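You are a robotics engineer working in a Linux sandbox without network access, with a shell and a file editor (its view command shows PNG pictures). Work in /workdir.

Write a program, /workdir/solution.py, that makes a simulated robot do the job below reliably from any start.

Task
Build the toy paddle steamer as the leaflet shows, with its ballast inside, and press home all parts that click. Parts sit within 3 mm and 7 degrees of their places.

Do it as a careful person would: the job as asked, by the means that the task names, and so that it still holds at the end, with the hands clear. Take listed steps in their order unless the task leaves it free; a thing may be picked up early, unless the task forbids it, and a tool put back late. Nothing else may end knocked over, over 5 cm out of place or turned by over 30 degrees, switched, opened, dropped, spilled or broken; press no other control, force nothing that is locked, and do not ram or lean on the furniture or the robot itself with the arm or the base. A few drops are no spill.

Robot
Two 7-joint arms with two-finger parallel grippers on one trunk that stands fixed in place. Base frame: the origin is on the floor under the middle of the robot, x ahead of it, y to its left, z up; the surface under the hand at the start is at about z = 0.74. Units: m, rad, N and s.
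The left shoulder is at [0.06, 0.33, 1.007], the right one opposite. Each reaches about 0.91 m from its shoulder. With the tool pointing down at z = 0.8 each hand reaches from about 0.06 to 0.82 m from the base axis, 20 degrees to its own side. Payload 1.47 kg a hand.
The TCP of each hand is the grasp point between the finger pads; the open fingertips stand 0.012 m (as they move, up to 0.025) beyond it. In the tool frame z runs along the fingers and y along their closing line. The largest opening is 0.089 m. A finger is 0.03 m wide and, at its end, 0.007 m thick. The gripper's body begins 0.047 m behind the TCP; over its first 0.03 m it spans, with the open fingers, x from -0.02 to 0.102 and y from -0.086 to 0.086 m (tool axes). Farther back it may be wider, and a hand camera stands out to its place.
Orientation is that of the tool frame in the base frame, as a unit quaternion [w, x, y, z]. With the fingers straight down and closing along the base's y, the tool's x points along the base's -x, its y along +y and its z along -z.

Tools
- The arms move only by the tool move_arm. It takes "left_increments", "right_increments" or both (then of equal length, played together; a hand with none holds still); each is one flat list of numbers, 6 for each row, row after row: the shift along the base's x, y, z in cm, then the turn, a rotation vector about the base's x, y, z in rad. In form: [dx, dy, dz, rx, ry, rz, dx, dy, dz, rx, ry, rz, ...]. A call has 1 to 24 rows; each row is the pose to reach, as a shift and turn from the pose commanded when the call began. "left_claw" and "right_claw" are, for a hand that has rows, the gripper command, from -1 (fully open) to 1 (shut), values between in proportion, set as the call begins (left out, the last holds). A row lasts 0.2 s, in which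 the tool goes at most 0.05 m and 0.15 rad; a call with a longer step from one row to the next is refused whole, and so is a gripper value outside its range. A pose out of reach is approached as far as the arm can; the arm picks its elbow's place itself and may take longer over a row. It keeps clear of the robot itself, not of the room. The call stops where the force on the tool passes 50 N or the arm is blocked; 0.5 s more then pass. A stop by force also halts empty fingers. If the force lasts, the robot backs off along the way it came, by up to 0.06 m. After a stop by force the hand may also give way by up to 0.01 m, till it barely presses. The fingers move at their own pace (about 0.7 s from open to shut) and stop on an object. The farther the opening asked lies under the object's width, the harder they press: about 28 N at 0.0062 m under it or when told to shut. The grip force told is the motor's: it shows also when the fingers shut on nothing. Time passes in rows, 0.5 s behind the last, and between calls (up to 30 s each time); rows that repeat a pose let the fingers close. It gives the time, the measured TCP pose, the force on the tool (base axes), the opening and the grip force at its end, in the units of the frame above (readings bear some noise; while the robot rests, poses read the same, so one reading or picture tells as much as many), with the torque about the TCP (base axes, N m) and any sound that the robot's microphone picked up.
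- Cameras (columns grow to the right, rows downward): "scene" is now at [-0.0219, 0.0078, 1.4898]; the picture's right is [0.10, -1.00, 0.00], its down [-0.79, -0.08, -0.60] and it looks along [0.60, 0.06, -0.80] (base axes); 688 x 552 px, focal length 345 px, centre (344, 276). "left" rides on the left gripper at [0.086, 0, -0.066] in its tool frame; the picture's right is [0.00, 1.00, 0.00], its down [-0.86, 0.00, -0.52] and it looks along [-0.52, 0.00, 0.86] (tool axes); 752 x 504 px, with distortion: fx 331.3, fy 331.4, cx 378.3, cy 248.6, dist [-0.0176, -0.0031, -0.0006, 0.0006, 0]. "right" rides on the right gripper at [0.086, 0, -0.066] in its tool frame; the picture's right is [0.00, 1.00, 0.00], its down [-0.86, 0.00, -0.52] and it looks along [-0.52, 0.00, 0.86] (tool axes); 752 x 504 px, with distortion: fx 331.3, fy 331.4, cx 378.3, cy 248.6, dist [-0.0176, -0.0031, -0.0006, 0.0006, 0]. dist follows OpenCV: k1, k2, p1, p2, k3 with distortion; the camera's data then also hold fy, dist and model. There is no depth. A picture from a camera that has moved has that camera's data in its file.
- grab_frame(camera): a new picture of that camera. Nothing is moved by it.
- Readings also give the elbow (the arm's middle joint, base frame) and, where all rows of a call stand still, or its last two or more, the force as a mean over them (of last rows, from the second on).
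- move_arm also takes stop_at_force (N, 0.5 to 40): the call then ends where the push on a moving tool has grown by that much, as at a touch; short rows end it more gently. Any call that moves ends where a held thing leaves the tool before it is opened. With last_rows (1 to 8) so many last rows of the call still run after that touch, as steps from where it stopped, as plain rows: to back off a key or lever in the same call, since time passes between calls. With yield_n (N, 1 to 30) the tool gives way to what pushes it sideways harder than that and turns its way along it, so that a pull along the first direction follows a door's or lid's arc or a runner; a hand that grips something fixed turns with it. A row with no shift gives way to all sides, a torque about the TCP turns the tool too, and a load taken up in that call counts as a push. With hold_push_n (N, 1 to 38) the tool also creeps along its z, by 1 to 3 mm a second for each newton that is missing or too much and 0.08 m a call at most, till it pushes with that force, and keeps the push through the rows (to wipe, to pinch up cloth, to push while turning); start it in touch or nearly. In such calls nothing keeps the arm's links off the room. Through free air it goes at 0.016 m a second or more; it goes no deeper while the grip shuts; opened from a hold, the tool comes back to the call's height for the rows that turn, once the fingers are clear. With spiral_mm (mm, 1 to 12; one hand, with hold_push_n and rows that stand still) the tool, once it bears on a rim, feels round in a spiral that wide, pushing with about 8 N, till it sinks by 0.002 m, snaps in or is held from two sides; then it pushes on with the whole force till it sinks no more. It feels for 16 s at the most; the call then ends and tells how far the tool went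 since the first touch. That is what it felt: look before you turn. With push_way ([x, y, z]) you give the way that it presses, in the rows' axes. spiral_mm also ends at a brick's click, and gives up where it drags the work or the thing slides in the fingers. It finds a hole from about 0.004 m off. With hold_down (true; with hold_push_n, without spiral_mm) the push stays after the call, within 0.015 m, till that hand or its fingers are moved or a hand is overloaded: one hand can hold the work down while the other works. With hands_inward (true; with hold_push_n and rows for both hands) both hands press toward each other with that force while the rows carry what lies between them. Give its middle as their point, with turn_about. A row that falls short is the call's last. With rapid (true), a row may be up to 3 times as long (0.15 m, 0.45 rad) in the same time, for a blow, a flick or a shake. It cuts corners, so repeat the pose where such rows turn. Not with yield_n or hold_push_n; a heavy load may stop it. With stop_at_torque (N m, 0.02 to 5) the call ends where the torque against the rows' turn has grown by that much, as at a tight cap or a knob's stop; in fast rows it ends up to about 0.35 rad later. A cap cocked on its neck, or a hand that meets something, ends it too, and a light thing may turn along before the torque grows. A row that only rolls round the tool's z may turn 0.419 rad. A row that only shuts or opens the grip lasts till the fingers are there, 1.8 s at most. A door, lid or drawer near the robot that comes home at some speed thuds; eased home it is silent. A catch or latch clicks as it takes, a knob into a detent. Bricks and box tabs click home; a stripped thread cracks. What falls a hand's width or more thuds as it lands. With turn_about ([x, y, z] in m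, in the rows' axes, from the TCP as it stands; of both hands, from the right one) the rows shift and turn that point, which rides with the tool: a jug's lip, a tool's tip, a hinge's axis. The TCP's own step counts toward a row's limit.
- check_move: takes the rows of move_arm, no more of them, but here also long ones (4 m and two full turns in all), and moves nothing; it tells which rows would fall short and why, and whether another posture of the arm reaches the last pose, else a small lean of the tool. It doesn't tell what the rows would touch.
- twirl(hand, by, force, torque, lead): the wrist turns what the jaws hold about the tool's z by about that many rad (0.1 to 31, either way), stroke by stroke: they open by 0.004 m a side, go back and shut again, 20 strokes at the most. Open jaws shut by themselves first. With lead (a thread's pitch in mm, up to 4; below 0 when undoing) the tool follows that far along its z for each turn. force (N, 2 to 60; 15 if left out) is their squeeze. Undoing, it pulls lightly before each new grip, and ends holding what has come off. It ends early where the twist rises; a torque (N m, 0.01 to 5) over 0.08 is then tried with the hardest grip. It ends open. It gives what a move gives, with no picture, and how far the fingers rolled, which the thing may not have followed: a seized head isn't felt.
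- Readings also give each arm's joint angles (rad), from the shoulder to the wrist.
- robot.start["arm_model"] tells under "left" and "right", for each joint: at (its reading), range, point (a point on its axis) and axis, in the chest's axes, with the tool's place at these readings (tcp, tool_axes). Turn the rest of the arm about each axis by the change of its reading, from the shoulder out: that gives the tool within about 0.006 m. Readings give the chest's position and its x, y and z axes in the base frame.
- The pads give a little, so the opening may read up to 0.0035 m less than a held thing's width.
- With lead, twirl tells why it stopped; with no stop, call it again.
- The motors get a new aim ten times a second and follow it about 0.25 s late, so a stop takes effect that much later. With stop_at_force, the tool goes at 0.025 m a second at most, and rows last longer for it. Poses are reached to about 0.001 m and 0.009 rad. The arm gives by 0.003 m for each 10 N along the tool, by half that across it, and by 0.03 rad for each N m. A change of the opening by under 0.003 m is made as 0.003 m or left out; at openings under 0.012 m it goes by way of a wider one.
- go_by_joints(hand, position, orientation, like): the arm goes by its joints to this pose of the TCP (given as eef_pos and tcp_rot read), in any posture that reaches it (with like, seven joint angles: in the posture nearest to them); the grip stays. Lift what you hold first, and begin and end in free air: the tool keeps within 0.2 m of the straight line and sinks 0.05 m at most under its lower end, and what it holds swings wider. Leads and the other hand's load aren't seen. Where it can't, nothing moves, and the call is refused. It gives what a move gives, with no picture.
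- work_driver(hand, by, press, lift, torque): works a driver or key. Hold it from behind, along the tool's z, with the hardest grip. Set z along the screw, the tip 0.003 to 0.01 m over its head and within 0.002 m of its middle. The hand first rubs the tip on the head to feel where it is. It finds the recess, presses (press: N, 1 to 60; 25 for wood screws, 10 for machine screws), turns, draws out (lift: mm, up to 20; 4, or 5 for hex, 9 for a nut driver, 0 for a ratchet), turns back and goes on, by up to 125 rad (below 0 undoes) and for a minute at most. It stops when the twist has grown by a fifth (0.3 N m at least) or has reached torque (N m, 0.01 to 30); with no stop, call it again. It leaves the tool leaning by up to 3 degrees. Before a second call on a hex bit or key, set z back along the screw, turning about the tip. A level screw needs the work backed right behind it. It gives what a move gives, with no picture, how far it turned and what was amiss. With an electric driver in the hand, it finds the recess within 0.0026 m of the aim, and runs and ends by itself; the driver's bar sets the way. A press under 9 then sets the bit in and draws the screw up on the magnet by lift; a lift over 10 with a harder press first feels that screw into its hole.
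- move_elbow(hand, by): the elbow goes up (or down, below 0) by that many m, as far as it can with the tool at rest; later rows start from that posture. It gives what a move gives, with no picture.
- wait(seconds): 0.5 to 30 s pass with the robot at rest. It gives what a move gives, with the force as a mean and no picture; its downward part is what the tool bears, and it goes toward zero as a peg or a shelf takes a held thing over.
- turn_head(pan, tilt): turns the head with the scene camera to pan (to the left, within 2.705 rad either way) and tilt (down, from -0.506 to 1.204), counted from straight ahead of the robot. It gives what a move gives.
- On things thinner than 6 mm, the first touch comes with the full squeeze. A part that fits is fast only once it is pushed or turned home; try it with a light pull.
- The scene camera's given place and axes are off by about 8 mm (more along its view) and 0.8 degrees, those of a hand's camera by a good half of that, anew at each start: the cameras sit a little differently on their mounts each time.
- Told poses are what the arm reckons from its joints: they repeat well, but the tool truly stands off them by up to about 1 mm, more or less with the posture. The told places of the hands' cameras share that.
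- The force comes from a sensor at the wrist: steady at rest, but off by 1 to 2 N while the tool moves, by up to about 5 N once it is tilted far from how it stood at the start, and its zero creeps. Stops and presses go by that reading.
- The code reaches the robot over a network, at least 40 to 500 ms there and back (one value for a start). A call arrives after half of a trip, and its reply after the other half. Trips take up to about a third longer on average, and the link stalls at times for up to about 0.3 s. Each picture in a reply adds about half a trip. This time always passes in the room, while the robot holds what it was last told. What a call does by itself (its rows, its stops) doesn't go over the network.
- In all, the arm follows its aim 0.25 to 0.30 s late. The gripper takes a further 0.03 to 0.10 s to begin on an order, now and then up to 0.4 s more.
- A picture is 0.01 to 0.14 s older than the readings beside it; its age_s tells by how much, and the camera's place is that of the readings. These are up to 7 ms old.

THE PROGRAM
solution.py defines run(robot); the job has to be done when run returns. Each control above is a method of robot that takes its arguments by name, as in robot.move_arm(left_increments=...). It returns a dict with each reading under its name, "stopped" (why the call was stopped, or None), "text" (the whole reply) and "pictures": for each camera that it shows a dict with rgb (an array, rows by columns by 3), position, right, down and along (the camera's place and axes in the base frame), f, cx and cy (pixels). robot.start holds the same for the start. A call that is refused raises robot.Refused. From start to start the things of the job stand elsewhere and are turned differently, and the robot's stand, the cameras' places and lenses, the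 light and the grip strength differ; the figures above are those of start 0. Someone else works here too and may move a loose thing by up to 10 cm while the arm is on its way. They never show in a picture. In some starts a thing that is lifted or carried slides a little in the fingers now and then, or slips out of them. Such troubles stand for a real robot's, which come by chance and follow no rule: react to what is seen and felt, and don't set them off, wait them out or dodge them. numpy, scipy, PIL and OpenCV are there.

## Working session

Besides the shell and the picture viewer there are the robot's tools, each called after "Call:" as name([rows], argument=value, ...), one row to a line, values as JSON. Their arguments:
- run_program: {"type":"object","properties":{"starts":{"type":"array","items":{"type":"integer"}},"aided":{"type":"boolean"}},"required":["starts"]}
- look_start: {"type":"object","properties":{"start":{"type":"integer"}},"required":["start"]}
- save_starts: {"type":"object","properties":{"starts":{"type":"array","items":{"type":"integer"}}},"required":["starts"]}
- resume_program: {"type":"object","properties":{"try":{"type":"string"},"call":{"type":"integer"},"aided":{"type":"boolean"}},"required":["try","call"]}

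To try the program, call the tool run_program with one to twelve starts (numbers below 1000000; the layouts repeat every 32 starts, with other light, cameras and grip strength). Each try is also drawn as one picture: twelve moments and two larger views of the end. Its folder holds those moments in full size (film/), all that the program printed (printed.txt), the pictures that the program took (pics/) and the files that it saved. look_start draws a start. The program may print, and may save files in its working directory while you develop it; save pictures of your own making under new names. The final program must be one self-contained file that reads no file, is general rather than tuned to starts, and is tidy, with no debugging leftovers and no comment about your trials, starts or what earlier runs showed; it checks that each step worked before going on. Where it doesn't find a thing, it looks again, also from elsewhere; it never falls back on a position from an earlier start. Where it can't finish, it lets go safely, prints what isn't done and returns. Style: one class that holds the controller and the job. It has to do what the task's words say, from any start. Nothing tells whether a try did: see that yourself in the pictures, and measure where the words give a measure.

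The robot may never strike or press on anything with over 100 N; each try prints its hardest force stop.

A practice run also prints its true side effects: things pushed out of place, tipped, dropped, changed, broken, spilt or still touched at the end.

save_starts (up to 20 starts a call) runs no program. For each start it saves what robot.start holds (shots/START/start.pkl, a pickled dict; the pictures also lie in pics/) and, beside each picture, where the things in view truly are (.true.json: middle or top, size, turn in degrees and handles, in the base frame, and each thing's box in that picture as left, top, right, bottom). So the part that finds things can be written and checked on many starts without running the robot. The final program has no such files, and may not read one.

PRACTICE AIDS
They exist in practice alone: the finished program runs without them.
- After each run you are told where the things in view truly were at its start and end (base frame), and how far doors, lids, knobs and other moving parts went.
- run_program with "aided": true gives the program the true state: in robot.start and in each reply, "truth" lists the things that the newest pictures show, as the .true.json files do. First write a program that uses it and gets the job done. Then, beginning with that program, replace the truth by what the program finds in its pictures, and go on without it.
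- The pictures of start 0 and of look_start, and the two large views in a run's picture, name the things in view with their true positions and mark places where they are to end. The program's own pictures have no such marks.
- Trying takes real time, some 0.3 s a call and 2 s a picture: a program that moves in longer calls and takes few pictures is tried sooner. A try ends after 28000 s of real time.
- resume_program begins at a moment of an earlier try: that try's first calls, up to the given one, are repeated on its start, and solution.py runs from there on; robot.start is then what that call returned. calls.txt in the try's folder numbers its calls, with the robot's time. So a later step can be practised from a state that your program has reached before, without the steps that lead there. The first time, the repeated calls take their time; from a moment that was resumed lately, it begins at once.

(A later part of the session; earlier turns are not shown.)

```bash
cd /workdir && ls && wc -l src/* dev/* && cat dev/mk.sh && cat src/a_geometry* src/b_parts* src/c_hand*
```

```text
__pycache__
ba.py
dev
geo.py
lst.py
mont.py
ortho.py
pics
runs
shots
solution.py
src
start0
   228 src/a_geometry.py
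   218 src/b_parts.py
    32 src/c_hand.py
   170 src/d_vision.py
   324 src/e_finding.py
   138 src/f_arm.py
   159 src/g_plans.py
   720 src/h_job.py
    18 dev/an.py
    44 dev/base.py
   192 dev/core.py
     9 dev/diag.py
    18 dev/ex1.py
    31 dev/ex2.py
    26 dev/ex3.py
    61 dev/ex5.py
     7 dev/fit1.pkl
     5 dev/fit12.pkl
     4 dev/fit14.pkl
     6 dev/fit15.pkl
     9 dev/fit2.pkl
     9 dev/fit3.pkl
     8 dev/fit5.pkl
     9 dev/fit7.pkl
     8 dev/fit8.pkl
    11 dev/fit9.pkl
    93 dev/fitdims.py
    46 dev/lib.py
   110 dev/log.py
     2 dev/lv.sh
    10 dev/m.py
     4 dev/mk.sh
     1 dev/none.py
    68 dev/pmodels.py
    16 dev/st.py
    20 dev/start0_fit.pkl
     6 dev/sub.py
     9 dev/survey_ex.py
    14 dev/t_cal.py
    27 dev/t_col.py
    12 dev/t_col2.py
    15 dev/t_dbg.py
    31 dev/t_dims.py
    18 dev/t_find.py
    21 dev/t_fit.py
    12 dev/t_fit2.py
    29 dev/t_held.py
    15 dev/t_ik.py
    10 dev/t_map.py
    15 dev/t_odd.py
    22 dev/t_perch.py
    54 dev/t_plan.py
    13 dev/t_stock.py
  3157 total
#!/bin/bash
cd /workdir
if [ -z "$1" ]; then cat src/*.py > solution.py; else cat src/*.py dev/log.py dev/$1.py > solution.py; fi
python -m py_compile solution.py
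"""Builds the toy paddle steamer. Lengths are in mm and angles in rad, unless said otherwise."""

from collections import Counter
from functools import cache
from itertools import product
from types import SimpleNamespace as Record

import cv2
import numpy as np
from numpy.linalg import norm
from scipy.ndimage import maximum_filter
from scipy.spatial import ConvexHull
from scipy.spatial.transform import Rotation

EX, EY, EZ = np.eye(3)
PI = np.pi
rad = np.radians


# ---------------------------------------------------------------- frames

def unit(vector):
    return vector / np.maximum(norm(vector, axis=-1, keepdims=True), 1e-12)


def frame(place=(0, 0, 0), rotation=np.eye(3)):
    pose = np.eye(4)
    pose[:3, :3], pose[:3, 3] = rotation, place
    return pose


def shift(x=0.0, y=0.0, z=0.0):
    return frame((x, y, z))


def spin(axis, angle):
    return frame(rotation=cv2.Rodrigues(axis * float(angle))[0])


def inv(pose):
    return frame(-pose[:3, :3].T @ pose[:3, 3], pose[:3, :3].T)


def apply(pose, points):
    return np.asarray(points, float) @ pose[:3, :3].T + pose[:3, 3]


def nudged(pose, step):
    """The pose shifted by step[:3] and turned about its own origin by step[3:]."""
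    return frame(pose[:3, 3] + step[:3], cv2.Rodrigues(np.array(step[3:], float))[0] @ pose[:3, :3])


def offset(pose, origin):
    """The step that nudges origin into pose."""
    return np.r_[pose[:3, 3] - origin[:3, 3], Rotation.from_matrix(pose[:3, :3] @ origin[:3, :3].T).as_rotvec()]


def heading(vector):
    return np.arctan2(vector[..., 1], vector[..., 0])


def wrap(angle):
    return (angle + PI) % (2 * PI) - PI


# ---------------------------------------------------------------- shapes
# A shape is made of pieces. Those with three columns are the corners of a convex solid. The others
# sample a rounded edge: centre of its fillet, direction, the two faces' normals, radius, sharpness.

def rectangle(length, width, x=0.0, y=0.0):
    return np.array([(-1, -1), (1, -1), (1, 1), (-1, 1)]) * (length / 2, width / 2) + (x, y)


def circle(count):
    angles = (np.arange(count) + 0.5) * 2 * PI / count
    return np.c_[np.cos(angles), np.sin(angles), np.zeros(count)]


def outward(polygon):
    along = unit(np.roll(polygon, -1, 0) - polygon)
    return np.c_[along[:, 1], -along[:, 0]]


def inset(polygon, by):
    after = outward(polygon)
    before = np.roll(after, 1, 0)
    return polygon - by * (before + after) / (1 + (before * after).sum(1))[:, None]


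def samples(corners, along, first, second, radius, sharp=True):
    corners, along, first, second = np.broadcast_arrays(corners, along, first, second)
    core = corners - radius * (first + second) / (1 + (first * second).sum(1))[:, None]
    return [np.c_[core, along, first, second, np.tile([radius, sharp and radius < 1.3], (len(core), 1))]]


def edge(start, end, first, second, radius=0.0, sharp=True, spacing=2.5):
    start, end = np.array(start, float), np.array(end, float)
    count = max(1, round(norm(end - start) / spacing))
    share = (np.arange(count)[:, None] + 0.5) / count
    return samples(start + share * (end - start), unit(end - start), first, second, radius, sharp)


def rim(polygon, z, up, side=1, radius=0.0):
    return sum((edge([*a, z], [*b, z], side * np.r_[normal, 0], up * EZ, radius)
                for a, b, normal in zip(polygon, np.roll(polygon, -1, 0), outward(polygon))), [])


def posts(polygon, low, high, radius=0.0):
    after = np.c_[outward(polygon), np.zeros(len(polygon))]
    return sum((edge([*point, low], [*point, high], a, b, radius, a @ b < 0.7)
                for point, a, b in zip(polygon, np.roll(after, 1, 0), after)), [])


def solid(polygon, low, high):
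    return [np.array([(*point, z) for z in (low, high) for point in polygon], float)]


def block(polygon, low, high, radius=0.0, ends=(1, -1)):
    rims = sum((rim(polygon, high if up > 0 else low, up, 1, radius) for up in ends), [])
    return solid(inset(polygon, 0.25 * radius), low, high) + posts(polygon, low, high, radius) + rims


def walls(polygon, thick, low, high, radius=0.0, ends=(1, -1)):
    inner = inset(polygon, thick)
    pieces = posts(polygon, low, high, radius)
    for i in range(len(polygon)):
        pieces += solid([polygon[i - 1], polygon[i], inner[i], inner[i - 1]], low, high)
    for up in ends:
        z = high if up > 0 else low
        pieces += rim(polygon, z, up, 1, radius) + rim(inner, z, up, -1, radius)
    return pieces


def lathe(profile, hollow=False):
    """A body round the z axis, from its convex section: corners (radius, z, fillet), anticlockwise.
    A fillet of None marks a corner that runs into something else."""
    section = np.array([corner[:2] for corner in profile], float)
    normals, pieces, outline = outward(section), [], []
    for i, (size, z, fillet) in enumerate(profile):
        (r0, z0), (r1, z1) = normals[i - 1], normals[i]
        cut = 0.6 * (fillet or 0)
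        outline += [(size + cut * z0, z - cut * r0), (size - cut * z1, z + cut * r1)]
        if fillet is not None:
            out = circle(max(12, round(4 * size)))
            pieces += samples(out * size + z * EZ, np.cross(EZ, out), r0 * out + z0 * EZ, r1 * out + z1 * EZ,
                              fillet, r0 * r1 + z0 * z1 < 0.5)
        if r1 > 0.99:
            _, top, above = profile[i + 1]
            for a, b in ((EX, EY), (EY, -EX), (-EX, -EY), (-EY, EX)):
                corner = (a + b) * size
                pieces += edge(corner + (z + (fillet or 0)) * EZ, corner + (top - (above or 0)) * EZ,
                               a, b, size, False, 1.5)
    spokes = [np.array([out * size + z * EZ for size, z in outline]) for out in circle(12)]
    if hollow:
        return pieces + [np.r_[spokes[i - 1], spokes[i]] for i in range(12)]
    return pieces + [np.vstack(spokes)]


def rod(size, low, high, foot=None, top=None):
    return lathe([(0, low, None), (size, low, foot), (size, high, top), (0, high, None)])


def bore(size, z, up, fillet=0.8):
    out = circle(max(12, round(4 * size)))
    return samples(out * size + z * EZ, np.cross(EZ, out), -out, up * EZ, fillet)


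def line_round(size, z, outward_share, upward_share):
    """A line drawn round the z axis, on a face that looks so far outward and upward."""
    out = circle(max(12, round(3 * size)))
    normal = unit(outward_share * out + upward_share * EZ)
    return samples(out * size + z * EZ, np.cross(EZ, out), normal, normal, 0)


def moved(pose, pieces):
    result = [piece.copy() for piece in pieces]
    for piece in result:
        piece[:, :3] = apply(pose, piece[:, :3])
        for column in range(3, min(piece.shape[1], 12), 3):
            piece[:, column:column + 3] = piece[:, column:column + 3] @ pose[:3, :3].T
    return result


def shape(pieces):
    solids = [piece for piece in pieces if piece.shape[1] == 3]
    rows = np.vstack([np.zeros((0, 14))] + [piece for piece in pieces if piece.shape[1] > 3])
    planes = [np.unique(ConvexHull(corners).equations.round(4), axis=0) for corners in solids]
    corners = np.vstack(solids)
    middle = (corners.min(0) + corners.max(0)) / 2
    return Record(core=rows[:, :3], along=rows[:, 3:6], first=rows[:, 6:9], second=rows[:, 9:12],
                  radius=rows[:, 12], sharp=rows[:, 13] > 0, pieces=pieces, solids=solids, corners=corners,
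                  middle=middle, extent=norm(corners - middle, axis=1).max(), planes=np.vstack(planes),
                  starts=np.cumsum([0] + [len(group) for group in planes[:-1]]))


def hidden(body, eye, points):
    """Which points the body hides from the eye, all in the body's frame."""
    way = points - eye
    near = norm(np.cross(unit(way), body.middle - eye), axis=1) < body.extent
    result = np.zeros(len(points), bool)
    if near.any():
        rate = way[near] @ body.planes[:, :3].T
        share = -(body.planes @ np.r_[eye, 1]) / np.where(rate == 0, 1e-12, rate)
        enter = np.maximum.reduceat(np.where(rate < 0, share, 0), body.starts, 1)
        leave = np.minimum.reduceat(np.where(rate >= 0, share, 1), body.starts, 1)
        result[near] = (np.maximum(enter, 0) < np.minimum(leave, 1)).any(1)
    return result


def contour(body, eye):
    """The body's edges as the eye sees them: points, normals across the line of sight, which of
    them are outlines, and points just clear of the surface."""
    sight = eye - body.core
    first = (sight * body.first).sum(1) > body.radius
    second = (sight * body.second).sum(1) > body.radius
    seen = (first != second) | (first & body.sharp)
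    sight, along, radius, outline = sight[seen], body.along[seen], body.radius[seen, None], (first != second)[seen]
    sight = sight - along * (sight * along).sum(1)[:, None]
    lean = np.minimum(radius / norm(sight, axis=1)[:, None], 1)
    corner = unit(body.first[seen] + body.second[seen])
    across = np.cross(along, unit(sight))
    across *= np.where((across * corner).sum(1) < 0, -1, 1)[:, None]
    across = np.where(outline[:, None], lean * unit(sight) + np.sqrt(1 - lean ** 2) * across, across)
    normal = np.where(outline[:, None], across, corner)
    points = body.core[seen] + radius * normal
    clear = points + (0.35 + np.minimum(0.45 * radius, 0.9)) * normal
    seen = ~hidden(body, eye, clear)
    return points[seen], across[seen], outline[seen], clear[seen]


# ---------------------------------------------------------------- the kit
# Each part's frame has its origin under its middle, z up and x toward the bow, as it sits in the boat.

def boat_outline():
    port = [(-106, 40), (29, 40), (64, 33), (90, 19), (105.8, 3)]
    return np.array([(x, -y) for x, y in port] + port[::-1])


def hull_pieces():
    arm = np.array([(-153.8, 16.5), (-106, 16.5), (-106, 34), (-124, 40), (-133.3, 40), (-136.3, 36.2),
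                    (-136.3, 26.7), (-143.7, 26.7), (-143.7, 36.2), (-146.7, 40), (-153.8, 40)])
    bearer = rim(arm, 3, 1) + rim(arm, -3, -1) + solid(np.r_[arm[:2], [(-106, 26.7), (-153.8, 26.7)]], -3, 3)
    bearer += solid(np.r_[[(-106, 26.7)], arm[2:7]], -3, 3) + solid(np.r_[arm[7:], [(-153.8, 26.7)]], -3, 3)
    bearer += edge((-153.8, 40, -3), (-153.8, 40, 3), -EX, EY) + edge((-153.8, 16.5, -3), (-153.8, 16.5, 3), -EX, -EY)
    return (walls(boat_outline(), 3.1, 0, 35, ends=(1,)) + rim(boat_outline(), 0, -1) + solid(boat_outline(), 0, 3)
            + walls(rectangle(57.1, 27.1, -16), 3, 3, 10, ends=(1,))
            + moved(shift(y=34) @ spin(EX, PI / 2), bearer) + moved(shift(y=-34) @ spin(EX, PI / 2), bearer))


def deck_pieces():
    peg = rod(3.9, 10, 19.2, top=0.9)
    return (block(boat_outline(), 7, 10, 0.5) + solid(inset(boat_outline(), 3.6), 0, 7)
            + block(rectangle(89, 40, -46.2), 10, 22, 0.9, ends=(1,))
            + moved(shift(36, 18), peg) + moved(shift(36, -18), peg)
            + moved(shift(75.8), rod(8.5, 10, 26, top=0.6) + bore(3.5, 26, 1)))


def sun_deck_pieces():
    peg = rod(4.8, 12, 24.2, top=0.9)
    return (block(rectangle(104, 54), 8, 12, 1.2) + block(rectangle(89, 40), 0, 8, 0.9, ends=(-1,))
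            + block(rectangle(23, 29, 31), 12, 20, 1.2, ends=(1,)) + moved(shift(-37), peg) + moved(shift(-8), peg))


def wheel_pieces():
    paddle = block(rectangle(19, 3, 15.5), -27, 27, 0.5)
    return moved(spin(EX, PI / 2), sum((moved(spin(EZ, k * PI / 3), paddle) for k in range(6)), [])
                 + rod(3, -41, 41, 0.6, 0.6) + rod(7.4, -29.2, 29.2, 0.6, 0.6))


def house_pieces(length, width, height, wall, portholes):
    pane = line_round(4.6, width / 2 + 0.3, 0, 1)
    panes = sum((moved(shift(x, 0, 0.6 * height) @ spin(EX, side * PI / 2), pane) for x in portholes for side in (1, -1)), [])
    return walls(rectangle(length, width), wall, 0, height, 0.4) + panes


def barrel_pieces():
    hoops = sum((line_round(9.2, z, 1, 0) for z in (3.8, 6, 16, 18.2)), [])
    return rod(9, 0, 22, 1.8, 1.8) + bore(4, 0, -1) + hoops + line_round(7.9, 0, 0, -1) + line_round(7.9, 22, 0, 1)


def ring_pieces():
    section = [(10.3, 0), (15.3, 0), (16.35, 1.2), (16.55, 4.9), (13.6, 8), (11.3, 8), (9, 5.1), (9.1, 1.2)]
    creases = line_round(16.55, 4.9, 1, 0) + line_round(9, 5.1, -1, 0)
    return lathe([(*corner, 0) for corner in section], hollow=True) + creases


def leaflet_pieces():
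    """The leaning sheet, as steps that enclose it with some room at the sides."""
    return sum((solid(rectangle(10, 450, x + 5), 0, 1.6 * (x + 10)) for x in range(0, 160, 10)), [])


SHAPES = {name: shape(pieces) for name, pieces in {
    "hull": hull_pieces(),
    "wheel": wheel_pieces(),
    "ballast": block(rectangle(50, 20), 0, 16, 1.3) + rim(rectangle(49.8, 19.8), 15.5, 1),
    "deck": deck_pieces(),
    "cabin": house_pieces(96.1, 47.1, 30, 3.1, (-33, -11, 11, 33)),
    "sun deck": sun_deck_pieces(),
    "funnel": rod(10.55, 0, 26.1, 0.8, 0.8) + rod(8.1, 26.1, 46, top=1.9) + bore(4.8, 0, -1) + bore(5.3, 46, 1),
    "band": lathe([(8.5, 0, 0.7), (11.8, 0, 1), (11.8, 14, 1), (8.5, 14, 0.7)], hollow=True),
    "wheelhouse": house_pieces(30, 36, 26, 3, (0,)),
    "roof": block(rectangle(36, 42), 6, 15, 3.2) + block(rectangle(23, 29), 0, 6, 0.9, ends=(-1,)),
    "ring": ring_pieces(),
    "barrel": barrel_pieces(),
    "mast": rod(3.2, 0, 15.5, foot=0.8) + rod(6.2, 15.5, 63.5, 0.6, 0.6) + rod(3.1, 63.5, 74, top=0.8),
    "lamp": rod(8, 0, 18, 1.5, 7.3),
    "holder": rod(22, 0, 17.5, 0.6, 0.6),
    "leaflet": leaflet_pieces(),
}.items()}


def portholes(places, width, height):
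    return [(shift(x, side * width / 2, 0.6 * height + 1.8) @ spin(EX, -side * PI / 2), 9 * np.array([EX, -EX]))
            for x in places for side in (1, -1)]


# Dark marks that tell which end of a part is its foot: a pose that faces outward, and plain points beside it.
MARKS = {"barrel": [(spin(EX, PI), 6 * circle(12))], "wheelhouse": portholes([0], 36, 26),
         "cabin": portholes([-33, -11, 11, 33], 47.1, 30)}

TABLE = 740.0
ROUND = 24
# Ways to rest: pitch and roll in degrees.
UPRIGHT, LYING, ON_SIDE, OVERTURNED, SEATED = (0, 0), (90, 0), (0, 90), (180, 0), None
# The slants from which a part falls upright when it is let go.
LEANS = {"barrel": [(20, 0)], "band": [(20, 0)], "lamp": [(20, 0)], "ring": [(60, 0)], "roof": [(55, 0)],
         "sun deck": [(55, 0), (-55, 0)]}


def faces(axis, width, across, heights, floor=-5.0, sunk=0.0, x=0.0, penalty=0.0):
    """Two opposite faces to grip: the closing axis, their distance and their extent. The fingers must stay
    over floor, and sunk higher yet in the part's seat. Faces off the part's middle lie round x."""
    points = [x * EX + a * abs(np.cross(axis, EZ)) + z * EZ
              for a in np.arange(across[0], across[1] + 0.1, 4) for z in np.arange(heights[0], heights[1] + 0.1)]
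    return Record(axis=axis, width=width, points=np.array(points), floor=floor, sunk=sunk, penalty=penalty)


def kind_of_part(count, tint, folds, rests, *pairs):
    """How many there are, their colour, their symmetry about z, their ways to rest and their faces to grip."""
    return Record(count=count, tint=tint, folds=folds, rests=rests, pairs=pairs)


# In the order of the search: where two kinds share a colour, the larger comes first.
KINDS = {
    "hull": kind_of_part(1, "red", 1, [UPRIGHT], faces(EY, 80, (-20, 12), (14, 34))),
    "deck": kind_of_part(1, "cream", 1, [UPRIGHT], faces(EY, 40, (-34, -2), (11, 21), 10),
                         faces(EX, 17, (0, 0), (12, 25), 10, 99, 75.8, 3)),
    "sun deck": kind_of_part(1, "blue", 1, [UPRIGHT, OVERTURNED], faces(EY, 54, (-16, 16), (9, 11), 0),
                             faces(EX, 23, (-12, 12), (13, 19), 12, 99, 31, 2)),
    "wheel": kind_of_part(1, "yellow", 2, [UPRIGHT], faces(EY, 54, (-12, 12), (14, 21), 12.3),
                          faces(EX, 27.6, (-16, 16), (20, 21), 4)),
    "cabin": kind_of_part(1, "pale", 2, [UPRIGHT, OVERTURNED, ON_SIDE, LYING], faces(EY, 47.2, (-16, 16), (12, 29), 0)),
    "wheelhouse": kind_of_part(1, "green", 2, [UPRIGHT, OVERTURNED, ON_SIDE, LYING],
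                               faces(EY, 36, (-14, 14), (10, 25), 0), faces(EX, 30, (-16, 16), (10, 25), 0)),
    "roof": kind_of_part(1, "red", 2, [UPRIGHT, OVERTURNED], faces(EY, 42, (-16, 16), (9, 12), 0),
                         faces(EX, 36, (-16, 16), (9, 12), 0)),
    "ring": kind_of_part(1, "teal", ROUND, [UPRIGHT, OVERTURNED], faces(EY, 33, (0, 0), (3, 5), 0)),
    "lamp": kind_of_part(1, "yellow", ROUND, [UPRIGHT, LYING], faces(EY, 16, (0, 0), (2, 11))),
    "funnel": kind_of_part(2, "orange", ROUND, [LYING, UPRIGHT, OVERTURNED], faces(EY, 21.1, (0, 0), (2, 25), 0)),
    "mast": kind_of_part(1, "pale", ROUND, [UPRIGHT, LYING], faces(EY, 12.4, (0, 0), (40, 63), 16)),
    "ballast": kind_of_part(1, "pale", 2, [UPRIGHT, ON_SIDE], faces(EY, 20, (-16, 16), (8, 15), 0, 7),
                            faces(EX, 50, (-8, 8), (8, 15), 0, 7)),
    "band": kind_of_part(2, "black", ROUND, [UPRIGHT, LYING], faces(EY, 23.6, (0, 0), (2, 13))),
    "barrel": kind_of_part(2, "brown", ROUND, [LYING, UPRIGHT, OVERTURNED], faces(EY, 18, (0, 0), (2, 20), 0)),
}
HOLDER_FLOOR = 4.0


def new_thing(kind, pose, body=None, perched=False):
    """A thing in the room. One that is perched leans or lies on another, not flat on the table."""
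    return Record(kind=kind, shape=body or SHAPES[kind], pose=pose, perched=perched, doubtful=False)


def middle_of(thing):
    return apply(thing.pose, thing.shape.middle)


def surface(solids, spacing):
    """Points all over the solids' faces."""
    points = []
    for corners in solids:
        for a, b, c in corners[ConvexHull(corners).simplices]:
            count = int(max(norm(b - a), norm(c - a), norm(c - b)) / spacing) + 1
            u, v = np.array(np.triu_indices(count + 1))[..., None] / count
            points.append(a + u * (b - a) + (1 - v) * (c - a))
    points = np.vstack(points)
    return points[np.unique((1.5 * points / spacing).round(), axis=0, return_index=True)[1]]


@cache
def part_points(kind):
    return surface(SHAPES[kind].solids, 8)


def folds(kind, pose):
    """In how many turns about the vertical the part looks the same."""
    return KINDS[kind].folds if abs(pose[2, 2]) > 0.97 else 1


def likenesses(kind, pose):
    count = folds(kind, pose)
    return np.array([pose @ spin(EZ, 2 * PI * k / count) for k in range(count)])


def in_holder(kind, pose):
    return kind == "mast" and pose[2, 2] > 0.9


def settled(kind, pose):
    """The pose at the height where the part rests."""
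    level = TABLE + HOLDER_FLOOR * in_holder(kind, pose)
    return shift(z=level - apply(pose, SHAPES[kind].corners)[:, 2].min()) @ pose


def tipped(rest):
    return spin(EY, rad(rest[0])) @ spin(EX, rad(rest[1]))


def resting(kind, rest):
    """The pose of a part that rests this way, with its middle over the origin."""
    return settled(kind, tipped(rest) @ shift(*-SHAPES[kind].middle))


def rest_of(part):
    """The way that the part rests: one of the usual ones, or else its own pitch and roll."""
    up = part.pose[2, :3]
    usual = max(KINDS[part.kind].rests, key=lambda rest: tipped(rest)[2, :3] @ up)
    if tipped(usual)[2, :3] @ up > 0.995:
        return usual
    if abs(up[1]) < 0.02:
        return round(np.degrees(np.arctan2(-up[0], up[2]))), 0
    return round(np.degrees(np.arcsin(-up[0]))), round(np.degrees(np.arctan2(up[1], up[2])))


def plainest(kind, pose):
    """Of the poses in which the part looks the same, the one that is nearest to a usual way to rest."""
    if KINDS[kind].folds == ROUND:
        pose = pose @ spin(EZ, heading(-pose[2]))
    middle = shift(*SHAPES[kind].middle)
    turns = [spin(EZ, PI * k) for k in range(2 if KINDS[kind].folds == 2 else 1)]
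    if kind == "wheel":
        turns = [spin(EY, PI * k / 3) for k in range(6)]
    if kind in ("ballast", "band"):
        turns += [turn @ spin(EY, PI) for turn in turns]
    ups = np.array([tipped(rest)[2, :3] for rest in KINDS[kind].rests])
    return max((pose @ middle @ turn @ inv(middle) for turn in turns), key=lambda pose: (ups @ pose[2, :3]).max())


# ---------------------------------------------------------------- the gripper, in its tool frame

FULL_OPENING = 89.0
CAMERA_PLACE, CAMERA_WAY = np.array([86.0, 0, -66]), np.array([-0.5175, 0, 0.8556])


def tip_depth(opening):
    """How far the fingertips stand beyond the TCP; the fingers swing on links."""
    return np.sqrt(55 ** 2 - (opening / 2 - 9) ** 2) - 29.9


def box(x, y, z):
    return [np.array([(a, b, c) for a in x for b in y for c in z], float)]


def finger_pieces(opening):
    y, z = opening / 2, tip_depth(opening)
    knuckle = [(y + 2, z - 40), (y + 16, z - 40), (y + 33, z - 59), (y + 2, z - 75)]
    link = [(y + 25, z - 58), (y + 51 - 0.22 * y, z - 60 - 0.3 * y), (y + 51 - 0.22 * y, z - 85), (y + 2, z - 85)]
    finger = box((-15.5, 15.5), (y, y + 7), (z - 41, z)) + box((-9, 9), (y + 7, y + 13), (z - 41, z - 10))
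    finger += [np.array([(x, *point) for x in (-half, half) for point in section])
               for half, section in ((15, knuckle), (7, link))]
    return finger + moved(spin(EZ, PI), finger)


def body_pieces():
    palm = np.r_[box((-27, 27), (-52, 52), (-47,))[0], box((-39, 39), (-52, 52), (-160,))[0]]
    stalk = np.r_[box((30,), (-6, 6), (-130, -114))[0], box((82,), (-6, 6), (-98, -84))[0]]
    camera = np.array([(x, y, z) for y in (-16, 16) for x, z in ((70, -74), (95, -59), (110, -85), (88, -102))])
    return [palm, stalk, camera] + box((-59, -30), (-19, 19), (-122, -80)) + box((-42, 42), (-58, 58), (-300, -160))
```

```bash
cd /workdir && cat src/f_arm.py src/g_plans.py
```

```text
# ---------------------------------------------------------------- the arms

SIDES = {"left": 1, "right": -1}
UPPER_ARM, FOREARM, LONGEST_SPAN = 297.7, 351.2, 642.0


def shoulder(hand):
    return np.array([60, 330 * SIDES[hand], 1007.0])


def angle_about(axis, start, end):
    return np.arctan2((axis * np.cross(start, end)).sum(-1), (start * end).sum(-1))


def corner_angle(side, other, opposite):
    return np.arccos(np.clip((side ** 2 + other ** 2 - opposite ** 2) / (2 * side * other), -1, 1))


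def posture(hand, pose):
    """How the arm reaches the pose, or each of many, with its elbow straight above the line from shoulder to wrist."""
    along = pose[..., :3, 2]
    flange = forearm = pose[..., :3, 3] - 247 * along - shoulder(hand)
    for _ in range(5):
        crank = unit(forearm - along * (forearm * along).sum(-1, keepdims=True))
        wrist = flange - 76 * crank
        span, outward_way = norm(wrist, axis=-1), unit(wrist * (1, 1, 0))
        rise = np.arcsin(wrist[..., 2] / span)
        slope = rise - corner_angle(FOREARM, span, UPPER_ARM) - 0.2225
        forearm = outward_way * np.cos(slope)[..., None] + EZ * np.sin(slope)[..., None]
    lean, mirror = PI / 2 - rise - corner_angle(UPPER_ARM, span, FOREARM) - 0.1773, -SIDES[hand]
    joints = [mirror * heading(wrist), lean, 0 * lean, PI / 2 - slope - lean,
              mirror * angle_about(forearm, np.cross(EZ, outward_way), np.cross(crank, along)),
              np.arccos((forearm * along).sum(-1)), mirror * angle_about(along, crank, pose[..., :3, 0])]
    return Record(joints=np.array(joints), span=span, wrist=wrist + shoulder(hand), forearm=forearm)


def strain(arm):
    """How awkward a posture is; infinite where it is out of reach or too near a joint's limit."""
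    roll, bend, twist = abs(arm.joints[4:])
    cost = np.maximum(0, arm.span - 600) / 40 + 3 * np.maximum(0, 0.45 - bend)
    cost += 0.1 * twist + 1.5 * np.maximum(0, twist - 1.4) ** 2 + 2 * np.maximum(0, roll - 1.6) ** 2
    return np.where((arm.span > 190) & (arm.span < LONGEST_SPAN) & (twist < 2.5) & (roll < 2.4) & (bend > 0.2), cost, np.inf)


def within_reach(hand, pose):
    """The pose, brought toward the shoulder as far as the arm needs."""
    for _ in range(3):
        arm = posture(hand, pose)
        pose = shift(*min(0, LONGEST_SPAN - arm.span) * unit((arm.wrist - shoulder(hand)) * (1, 1, 0))) @ pose
    return pose


def tool_pose(place, bearing, lean=0.0, roll=0.0):
    """Fingers down and camera toward the bearing; then leaned that way, and rolled about the fingers."""
    return shift(*place) @ spin(EZ, bearing) @ spin(EY, -lean) @ spin(EZ, roll) @ spin(EX, PI)


def viewing_pose(hand, point, distance, lean, roll):
    """The tool's pose for its camera to look at the point, leaning away from the shoulder."""
    pose = tool_pose((0, 0, 0), heading(point - shoulder(hand)), lean, roll)
    return shift(*(point - apply(pose, CAMERA_PLACE + distance * CAMERA_WAY))) @ pose


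def route(hand, start, end):
    """Poses from start to end, turning the way round that the last joint's range allows."""
    swing = np.cross(start[:3, 2], end[:3, 2])
    swing = unit(swing) * np.arctan2(norm(swing), start[:3, 2] @ end[:3, 2])
    twist = angle_about(end[:3, 2], nudged(start, np.r_[0, 0, 0, swing])[:3, 0], end[:3, 0])
    wanted = SIDES[hand] * (posture(hand, start).joints[6] - posture(hand, end).joints[6])
    twist = wanted + wrap(twist - wanted)
    step = np.r_[end[:3, 3] - start[:3, 3], swing]
    count = int(max(norm(step[:3]) / 20, np.hypot(norm(swing), twist) / 0.065)) + 1
    return [nudged(start, step * share) @ spin(EZ, twist * share) for share in np.arange(count + 1) / count]


# ---------------------------------------------------------------- keeping clear of things

@cache
def finger_points(opening, deeper=0.0):
    points, sparse = surface(finger_pieces(opening), 4), surface(finger_pieces(opening), 8)
    return np.r_[points[points[:, 2] > 8], sparse[sparse[:, 2] <= 8]] + deeper * EZ


BODY_POINTS = surface(body_pieces(), 20)
BALL = 62 * unit(np.random.default_rng(0).normal(size=(100, 3)))
LEEWAY = 40


def terrain(things, table=None, shunned=()):
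    """The things' heights, each widened a little, some more and generously. Beside the table may be a wall.
    The shunned poses of the tool are those at which something went wrong."""
    heights = height_map(things)
    if table is not None:
        sides = GRID[table][:, 1]
        y = np.arange(heights.shape[1]) + CORNER[1]
        heights[:, (y < sides.min() - LEEWAY) | (y > sides.max() + LEEWAY)] = 2 * TABLE
    return Record(fine=cv2.dilate(heights, disc(1)), middling=cv2.dilate(heights, disc(5)),
                  coarse=cv2.dilate(heights, disc(9)), shunned=shunned)


def headroom(heights, points):
    return (points[..., 2] - under(heights, points)).min(1) if len(points) else np.zeros(0)


def placed(poses, points):
    """A row of the points for each of the poses."""
    points = np.c_[points, np.ones(len(points))].astype(np.float32)
    return (np.reshape(poses, (-1, 4, 4))[:, :3].astype(np.float32) @ points.T).transpose(0, 2, 1)


def links(hand, poses):
    """Points round the wrist and the forearm, for each of the poses."""
    arm = posture(hand, poses)
    return np.concatenate([(arm.wrist - back * arm.forearm)[:, None] + BALL for back in (0, 80, 160)], 1)


def crowding(poses, width, gap, ground):
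    """The cost of coming straight down to each pose with the fingers a gap wider than width on each side."""
    opening = round(width + 2 * gap)
    fingers = placed(poses, finger_points(opening, round(tip_depth(width) - tip_depth(opening), 1)))
    room = headroom(ground.coarse, placed(poses, BODY_POINTS))
    cost = 0.6 * (headroom(ground.middling, fingers) < 0.4) + np.maximum(0, 20 - room) / 20
    return np.where((headroom(ground.fine, fingers) > 0.4) & (room > 4), cost, np.inf)


def awkwardness(hand, poses, width, gap, ground):
    """The cost of taking or leaving a part at each of these poses of the tool."""
    cost = strain(posture(hand, poses)) + 0.6 * (1 + poses[:, 2, 2])
    cost[posture(hand, shift(z=60) @ poses).span > LONGEST_SPAN + 3] = np.inf
    for pose in ground.shunned:
        cost += (norm(poses[:, :3, 3] - pose[:3, 3], axis=1) < 12) & (norm((poses - pose)[:, :3, :3], axis=(1, 2)) < 0.6)
    within = np.flatnonzero(cost < np.inf)
    for some in np.array_split(within, len(within) // 100 + 1):
        cost[some] += crowding(poses[some], width, gap, ground)
        cost[some[headroom(ground.coarse, links(hand, poses[some])) < 4]] = np.inf
    return cost


# ---------------------------------------------------------------- grips and plans

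TIP_CLEARANCE, TAKING_GAP, LEAVING_GAP = 1.2, 7.0, 2.5
STOP_COST = 1.5


def best_tips(face, tool, span, limits):
    """Where the fingertips, span apart outside, cover the face best and keep over the limits; and how well."""
    across, closing, along = tool[:3, :3].T
    aside, depth = np.mgrid[-20:20.1:1, -6:16.1:0.25].reshape(2, -1, 1)
    tips = face.mean(0) + aside * across + depth * along
    inside = np.minimum(15.5 - abs(face @ across - (tips @ across)[:, None]), (tips @ along)[:, None] - face @ along)
    hold = np.clip(inside / 4 - 0.2, 0, 1).mean(1) + 0.02 * np.minimum(inside, 8).mean(1) - 0.003 * abs(aside[:, 0])
    for up, level in limits:
        hold[tips @ up - 15.5 * abs(across @ up) - span / 2 * abs(closing @ up) < level + TIP_CLEARANCE] = 0
    return tips[hold.argmax()], hold.max()


@cache
def alone(kind, up, aloft):
    """A part by itself, this way up on the table or in the air, and its terrain."""
    pose = settled(kind, frame((600, 0, 0), Rotation.align_vectors([EZ], [up])[0].as_matrix()))
    pose = shift(z=200 * aloft) @ pose
    return pose, terrain([new_thing(kind, pose)])


@cache
def grips(kind, start, end):
    """The ways to hold a part from one rest to another or to its seat. Each has the tool's pose in the part's
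    frame, and the way from which the fingers come: from above, or square to the faces where these slant."""
    ways, ups = [], [tipped(rest or UPRIGHT)[2, :3] for rest in (start, end)]
    rolls = (0, 10, -10, 16, -16) if start == end == LYING and KINDS[kind].folds == ROUND else (0,)
    for pair, roll, angle in product(KINDS[kind].pairs, rolls, range(-180, 180, 10)):
        limits = [(up, (SHAPES[kind].corners @ up).min()) for up in ups[:1 if end == SEATED else 2]]
        if end == SEATED or min(up[2] for up in ups) > 0.7:
            limits.append((EZ, pair.floor + pair.sunk * (end == SEATED)))
        tool = spin(EZ, rad(roll)) @ spin(pair.axis, rad(angle)) @ frame(rotation=np.c_[np.cross(EZ, pair.axis), pair.axis, -EZ])
        slant, rise = abs(ups[0] @ pair.axis), unit(ups[0] - (ups[0] @ pair.axis) * pair.axis)
        if max(tool[:3, 2] @ up for up in ups) > -0.1 or slant > 0.8 or abs(ups[1] @ pair.axis) > 0.2:
            continue
        gap, leaving_gap = (5, 5) if roll else (min(TAKING_GAP, (FULL_OPENING - pair.width) / 2), LEAVING_GAP)
        tips, hold = best_tips(pair.points, tool, pair.width + 2 * gap + 14, limits)
        cost = pair.penalty + 4 * (1.15 - hold) + 20 * max(0, 0.25 - hold) + 2 * slant
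        ends = [(alone(kind, tuple(rise.round(3)), slant > 0.01), gap),
                (alone(kind, tuple(ups[1].round(3)), end == SEATED), leaving_gap)]
        for turn in (0, PI) if hold > 0.12 else ():
            grip = shift(*(tips - tool[:3, 2] * tip_depth(pair.width))) @ tool @ spin(EZ, turn)
            if all(crowding(pose @ grip, pair.width, room, ground)[0] < np.inf for (pose, ground), room in ends):
                ways.append(Record(tool=grip, rise=rise, width=pair.width, gap=gap, leaving_gap=leaving_gap, cost=cost))
    return ways


def station(rest, poses, cost=0.0):
    """Poses that a part may be brought to, with what it costs to go on from each."""
    return Record(rest=rest, poses=np.array(poses), cost=np.zeros(len(poses)) + cost)


def carries(kind, source, targets, ground):
    """Each way to take a part on to one of the targets, with its whole cost from each of the source's poses."""
    for target in targets:
        poses, onward = target.poses[target.cost < np.inf], target.cost[target.cost < np.inf]
        for grip in grips(kind, source.rest, target.rest) if len(poses) else ():
            for hand in SIDES:
                taking = grip.cost + awkwardness(hand, source.poses @ grip.tool, grip.width, grip.gap, ground)
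                if taking.min() < np.inf:
                    leaving = onward + awkwardness(hand, poses @ grip.tool, grip.width, grip.leaving_gap, ground)
                    yield Record(hand=hand, grip=grip, goal=poses[leaving.argmin()], rest=target.rest,
                                 costs=taking + leaving.min())


def easiest_carry(part, targets, ground):
    rest = rest_of(part)
    source = station(rest, likenesses(part.kind, part.pose) if rest in KINDS[part.kind].rests else [part.pose])
    way = min(carries(part.kind, source, targets, ground), key=lambda way: way.costs.min(), default=None)
    if way is None or way.costs.min() == np.inf:
        return None
    way.part, way.cost = part, way.costs.min()
    way.likeness = inv(part.pose) @ source.poses[way.costs.argmin()]
    return way


def turned_at(spots, kind, rest):
    """The part's poses at these spots, ROUND turns at each."""
    turns = np.array([spin(EZ, 2 * PI * k / ROUND) @ resting(kind, rest) for k in range(ROUND)])
    return np.array([shift(*spot) @ turns for spot in spots]).reshape(-1, 4, 4)


def free_places(kind, rest, room):
    """Some spots where the part can be set down, and for each turn there a cost for the want of room."""
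    spots = np.mgrid[380:740:45, -440:441:45, 0:1].reshape(3, -1).T
    clearance = np.array([under(room, placed(turned_at([spot], kind, rest), part_points(kind)), CELL).min(1) for spot in spots])
    chosen = []
    for i in np.argsort(norm(spots - (520, 0, 0), axis=1) / 20 - np.minimum(clearance.max(1), 45)):
        if len(chosen) < 12 and all(norm(spots[i] - spots[j]) > 60 for j in chosen):
            chosen.append(i)
    clearance = clearance[chosen].ravel()
    return spots[chosen], np.where(clearance > 10, np.maximum(0, 40 - clearance) / 40, np.inf)


def remoteness(hull_poses):
    """How far the boat's farther end is from the nearer shoulder."""
    ends = placed(hull_poses, np.array([(-140, 0, 0), (76, 0, 0)]))
    return np.min([norm((ends - shoulder(hand))[..., :2], axis=2) for hand in SIDES], 0).max(1)


def berths(hull, room):
    """Free places for the boat where both its ends are in easier reach."""
    place = station(UPRIGHT, turned_at(np.mgrid[440:700:20, -160:161:20, 0:1].reshape(3, -1).T, "hull", UPRIGHT))
    clearance = under(room, placed(place.poses, part_points("hull")[::3]), CELL).min(1)
    reach = remoteness(place.poses)
    place.cost = np.maximum(0, reach - 630) / 30 + np.maximum(0, 30 - clearance) / 20
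    place.cost += norm(place.poses - hull.pose, axis=(1, 2)) / 200 + (1 - place.poses[:, :3, 0] @ hull.pose[:3, 0]) / 4
    place.cost[(clearance < 10) | (reach > remoteness(hull.pose) - 30)] = np.inf
    return place


def stops(kind, rest, room, targets, ground):
    """The stations where a part may be set down to rest this way, on its way to the targets."""
    spots, cost = free_places(kind, rest, room)
    place = station(rest, turned_at(spots, kind, rest))
    onward = np.min([cost + np.inf] + [way.costs for way in carries(kind, place, targets, ground)], 0)
    alike = onward.reshape(len(spots), folds(kind, place.poses[0]), -1)
    place.cost = STOP_COST + cost + np.broadcast_to(alike.min(1, keepdims=True), alike.shape).ravel()
    leans = LEANS.get(kind, []) if rest == UPRIGHT else []
    return [place] + [station(lean, turned_at(spots, kind, lean), place.cost + 0.5) for lean in leans]


def plan_carry(part, seats, ground, room):
    """The first carry of the easiest way to a seat, which may lead by stops on the table for a new grip."""
    kind, seat, places = part.kind, station(SEATED, seats), []
    rests = [rest for rest in KINDS[kind].rests if rest != OVERTURNED and not in_holder(kind, tipped(rest))]
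    rests = rests[:1] if rest_of(part) == UPRIGHT else rests
    least = min(grip.cost for grip in grips(kind, UPRIGHT, SEATED))
    for count in range(1, 5):
        way = easiest_carry(part, places + [seat] * (not part.perched), ground)
        if count == 4 or way and way.cost < (count + 1 + part.perched) * (least + STOP_COST):
            return way
        places = [place for rest in rests for place in stops(kind, rest, room, [seat] + places, ground)]


def plan_drag(part, ground, room):
    """Where shut fingertips can bear on a part, and the move that brings it farthest from other things and into reach."""
    moves = 28 * circle(16)
    clearance = np.minimum(under(room, placed([shift(*move) @ part.pose for move in moves], part_points(part.kind)), CELL), 20)
    move = moves[np.argmax(clearance.mean(1) + clearance.min(1) - 0.1 * norm(middle_of(part) + moves - (520, 0, TABLE), axis=1))]
    heights, ways = height_map([part]), []
    for hand in SIDES:
        poses = []
        for lead, lean, roll in product((0, 0.15, 0.3), (0, 0.3, 0.6), np.arange(-6, 7) * PI / 12):
            pose = tool_pose((0, 0, 0), heading(middle_of(part) - shoulder(hand)), lean, roll)
            tips = apply(pose, finger_points(0))
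            pose = shift(*(middle_of(part) + lead * move - tips[tips[:, 2] < tips[:, 2].min() + 1].mean(0))) @ pose
            poses.append(shift(z=-headroom(heights, placed(pose, finger_points(0)))[0]) @ pose)
        costs = sum(awkwardness(hand, shift(*share * move) @ np.array(poses), 0, 0, ground) for share in (0, 0.5, 1))
        costs += norm(np.array(poses)[:, :2, 3] - middle_of(part)[:2], axis=1) / 4
        ways.append(Record(hand=hand, pose=poses[costs.argmin()], move=move, cost=costs.min()))
    return min((way for way in ways if way.cost < np.inf), key=lambda way: way.cost, default=None)
```

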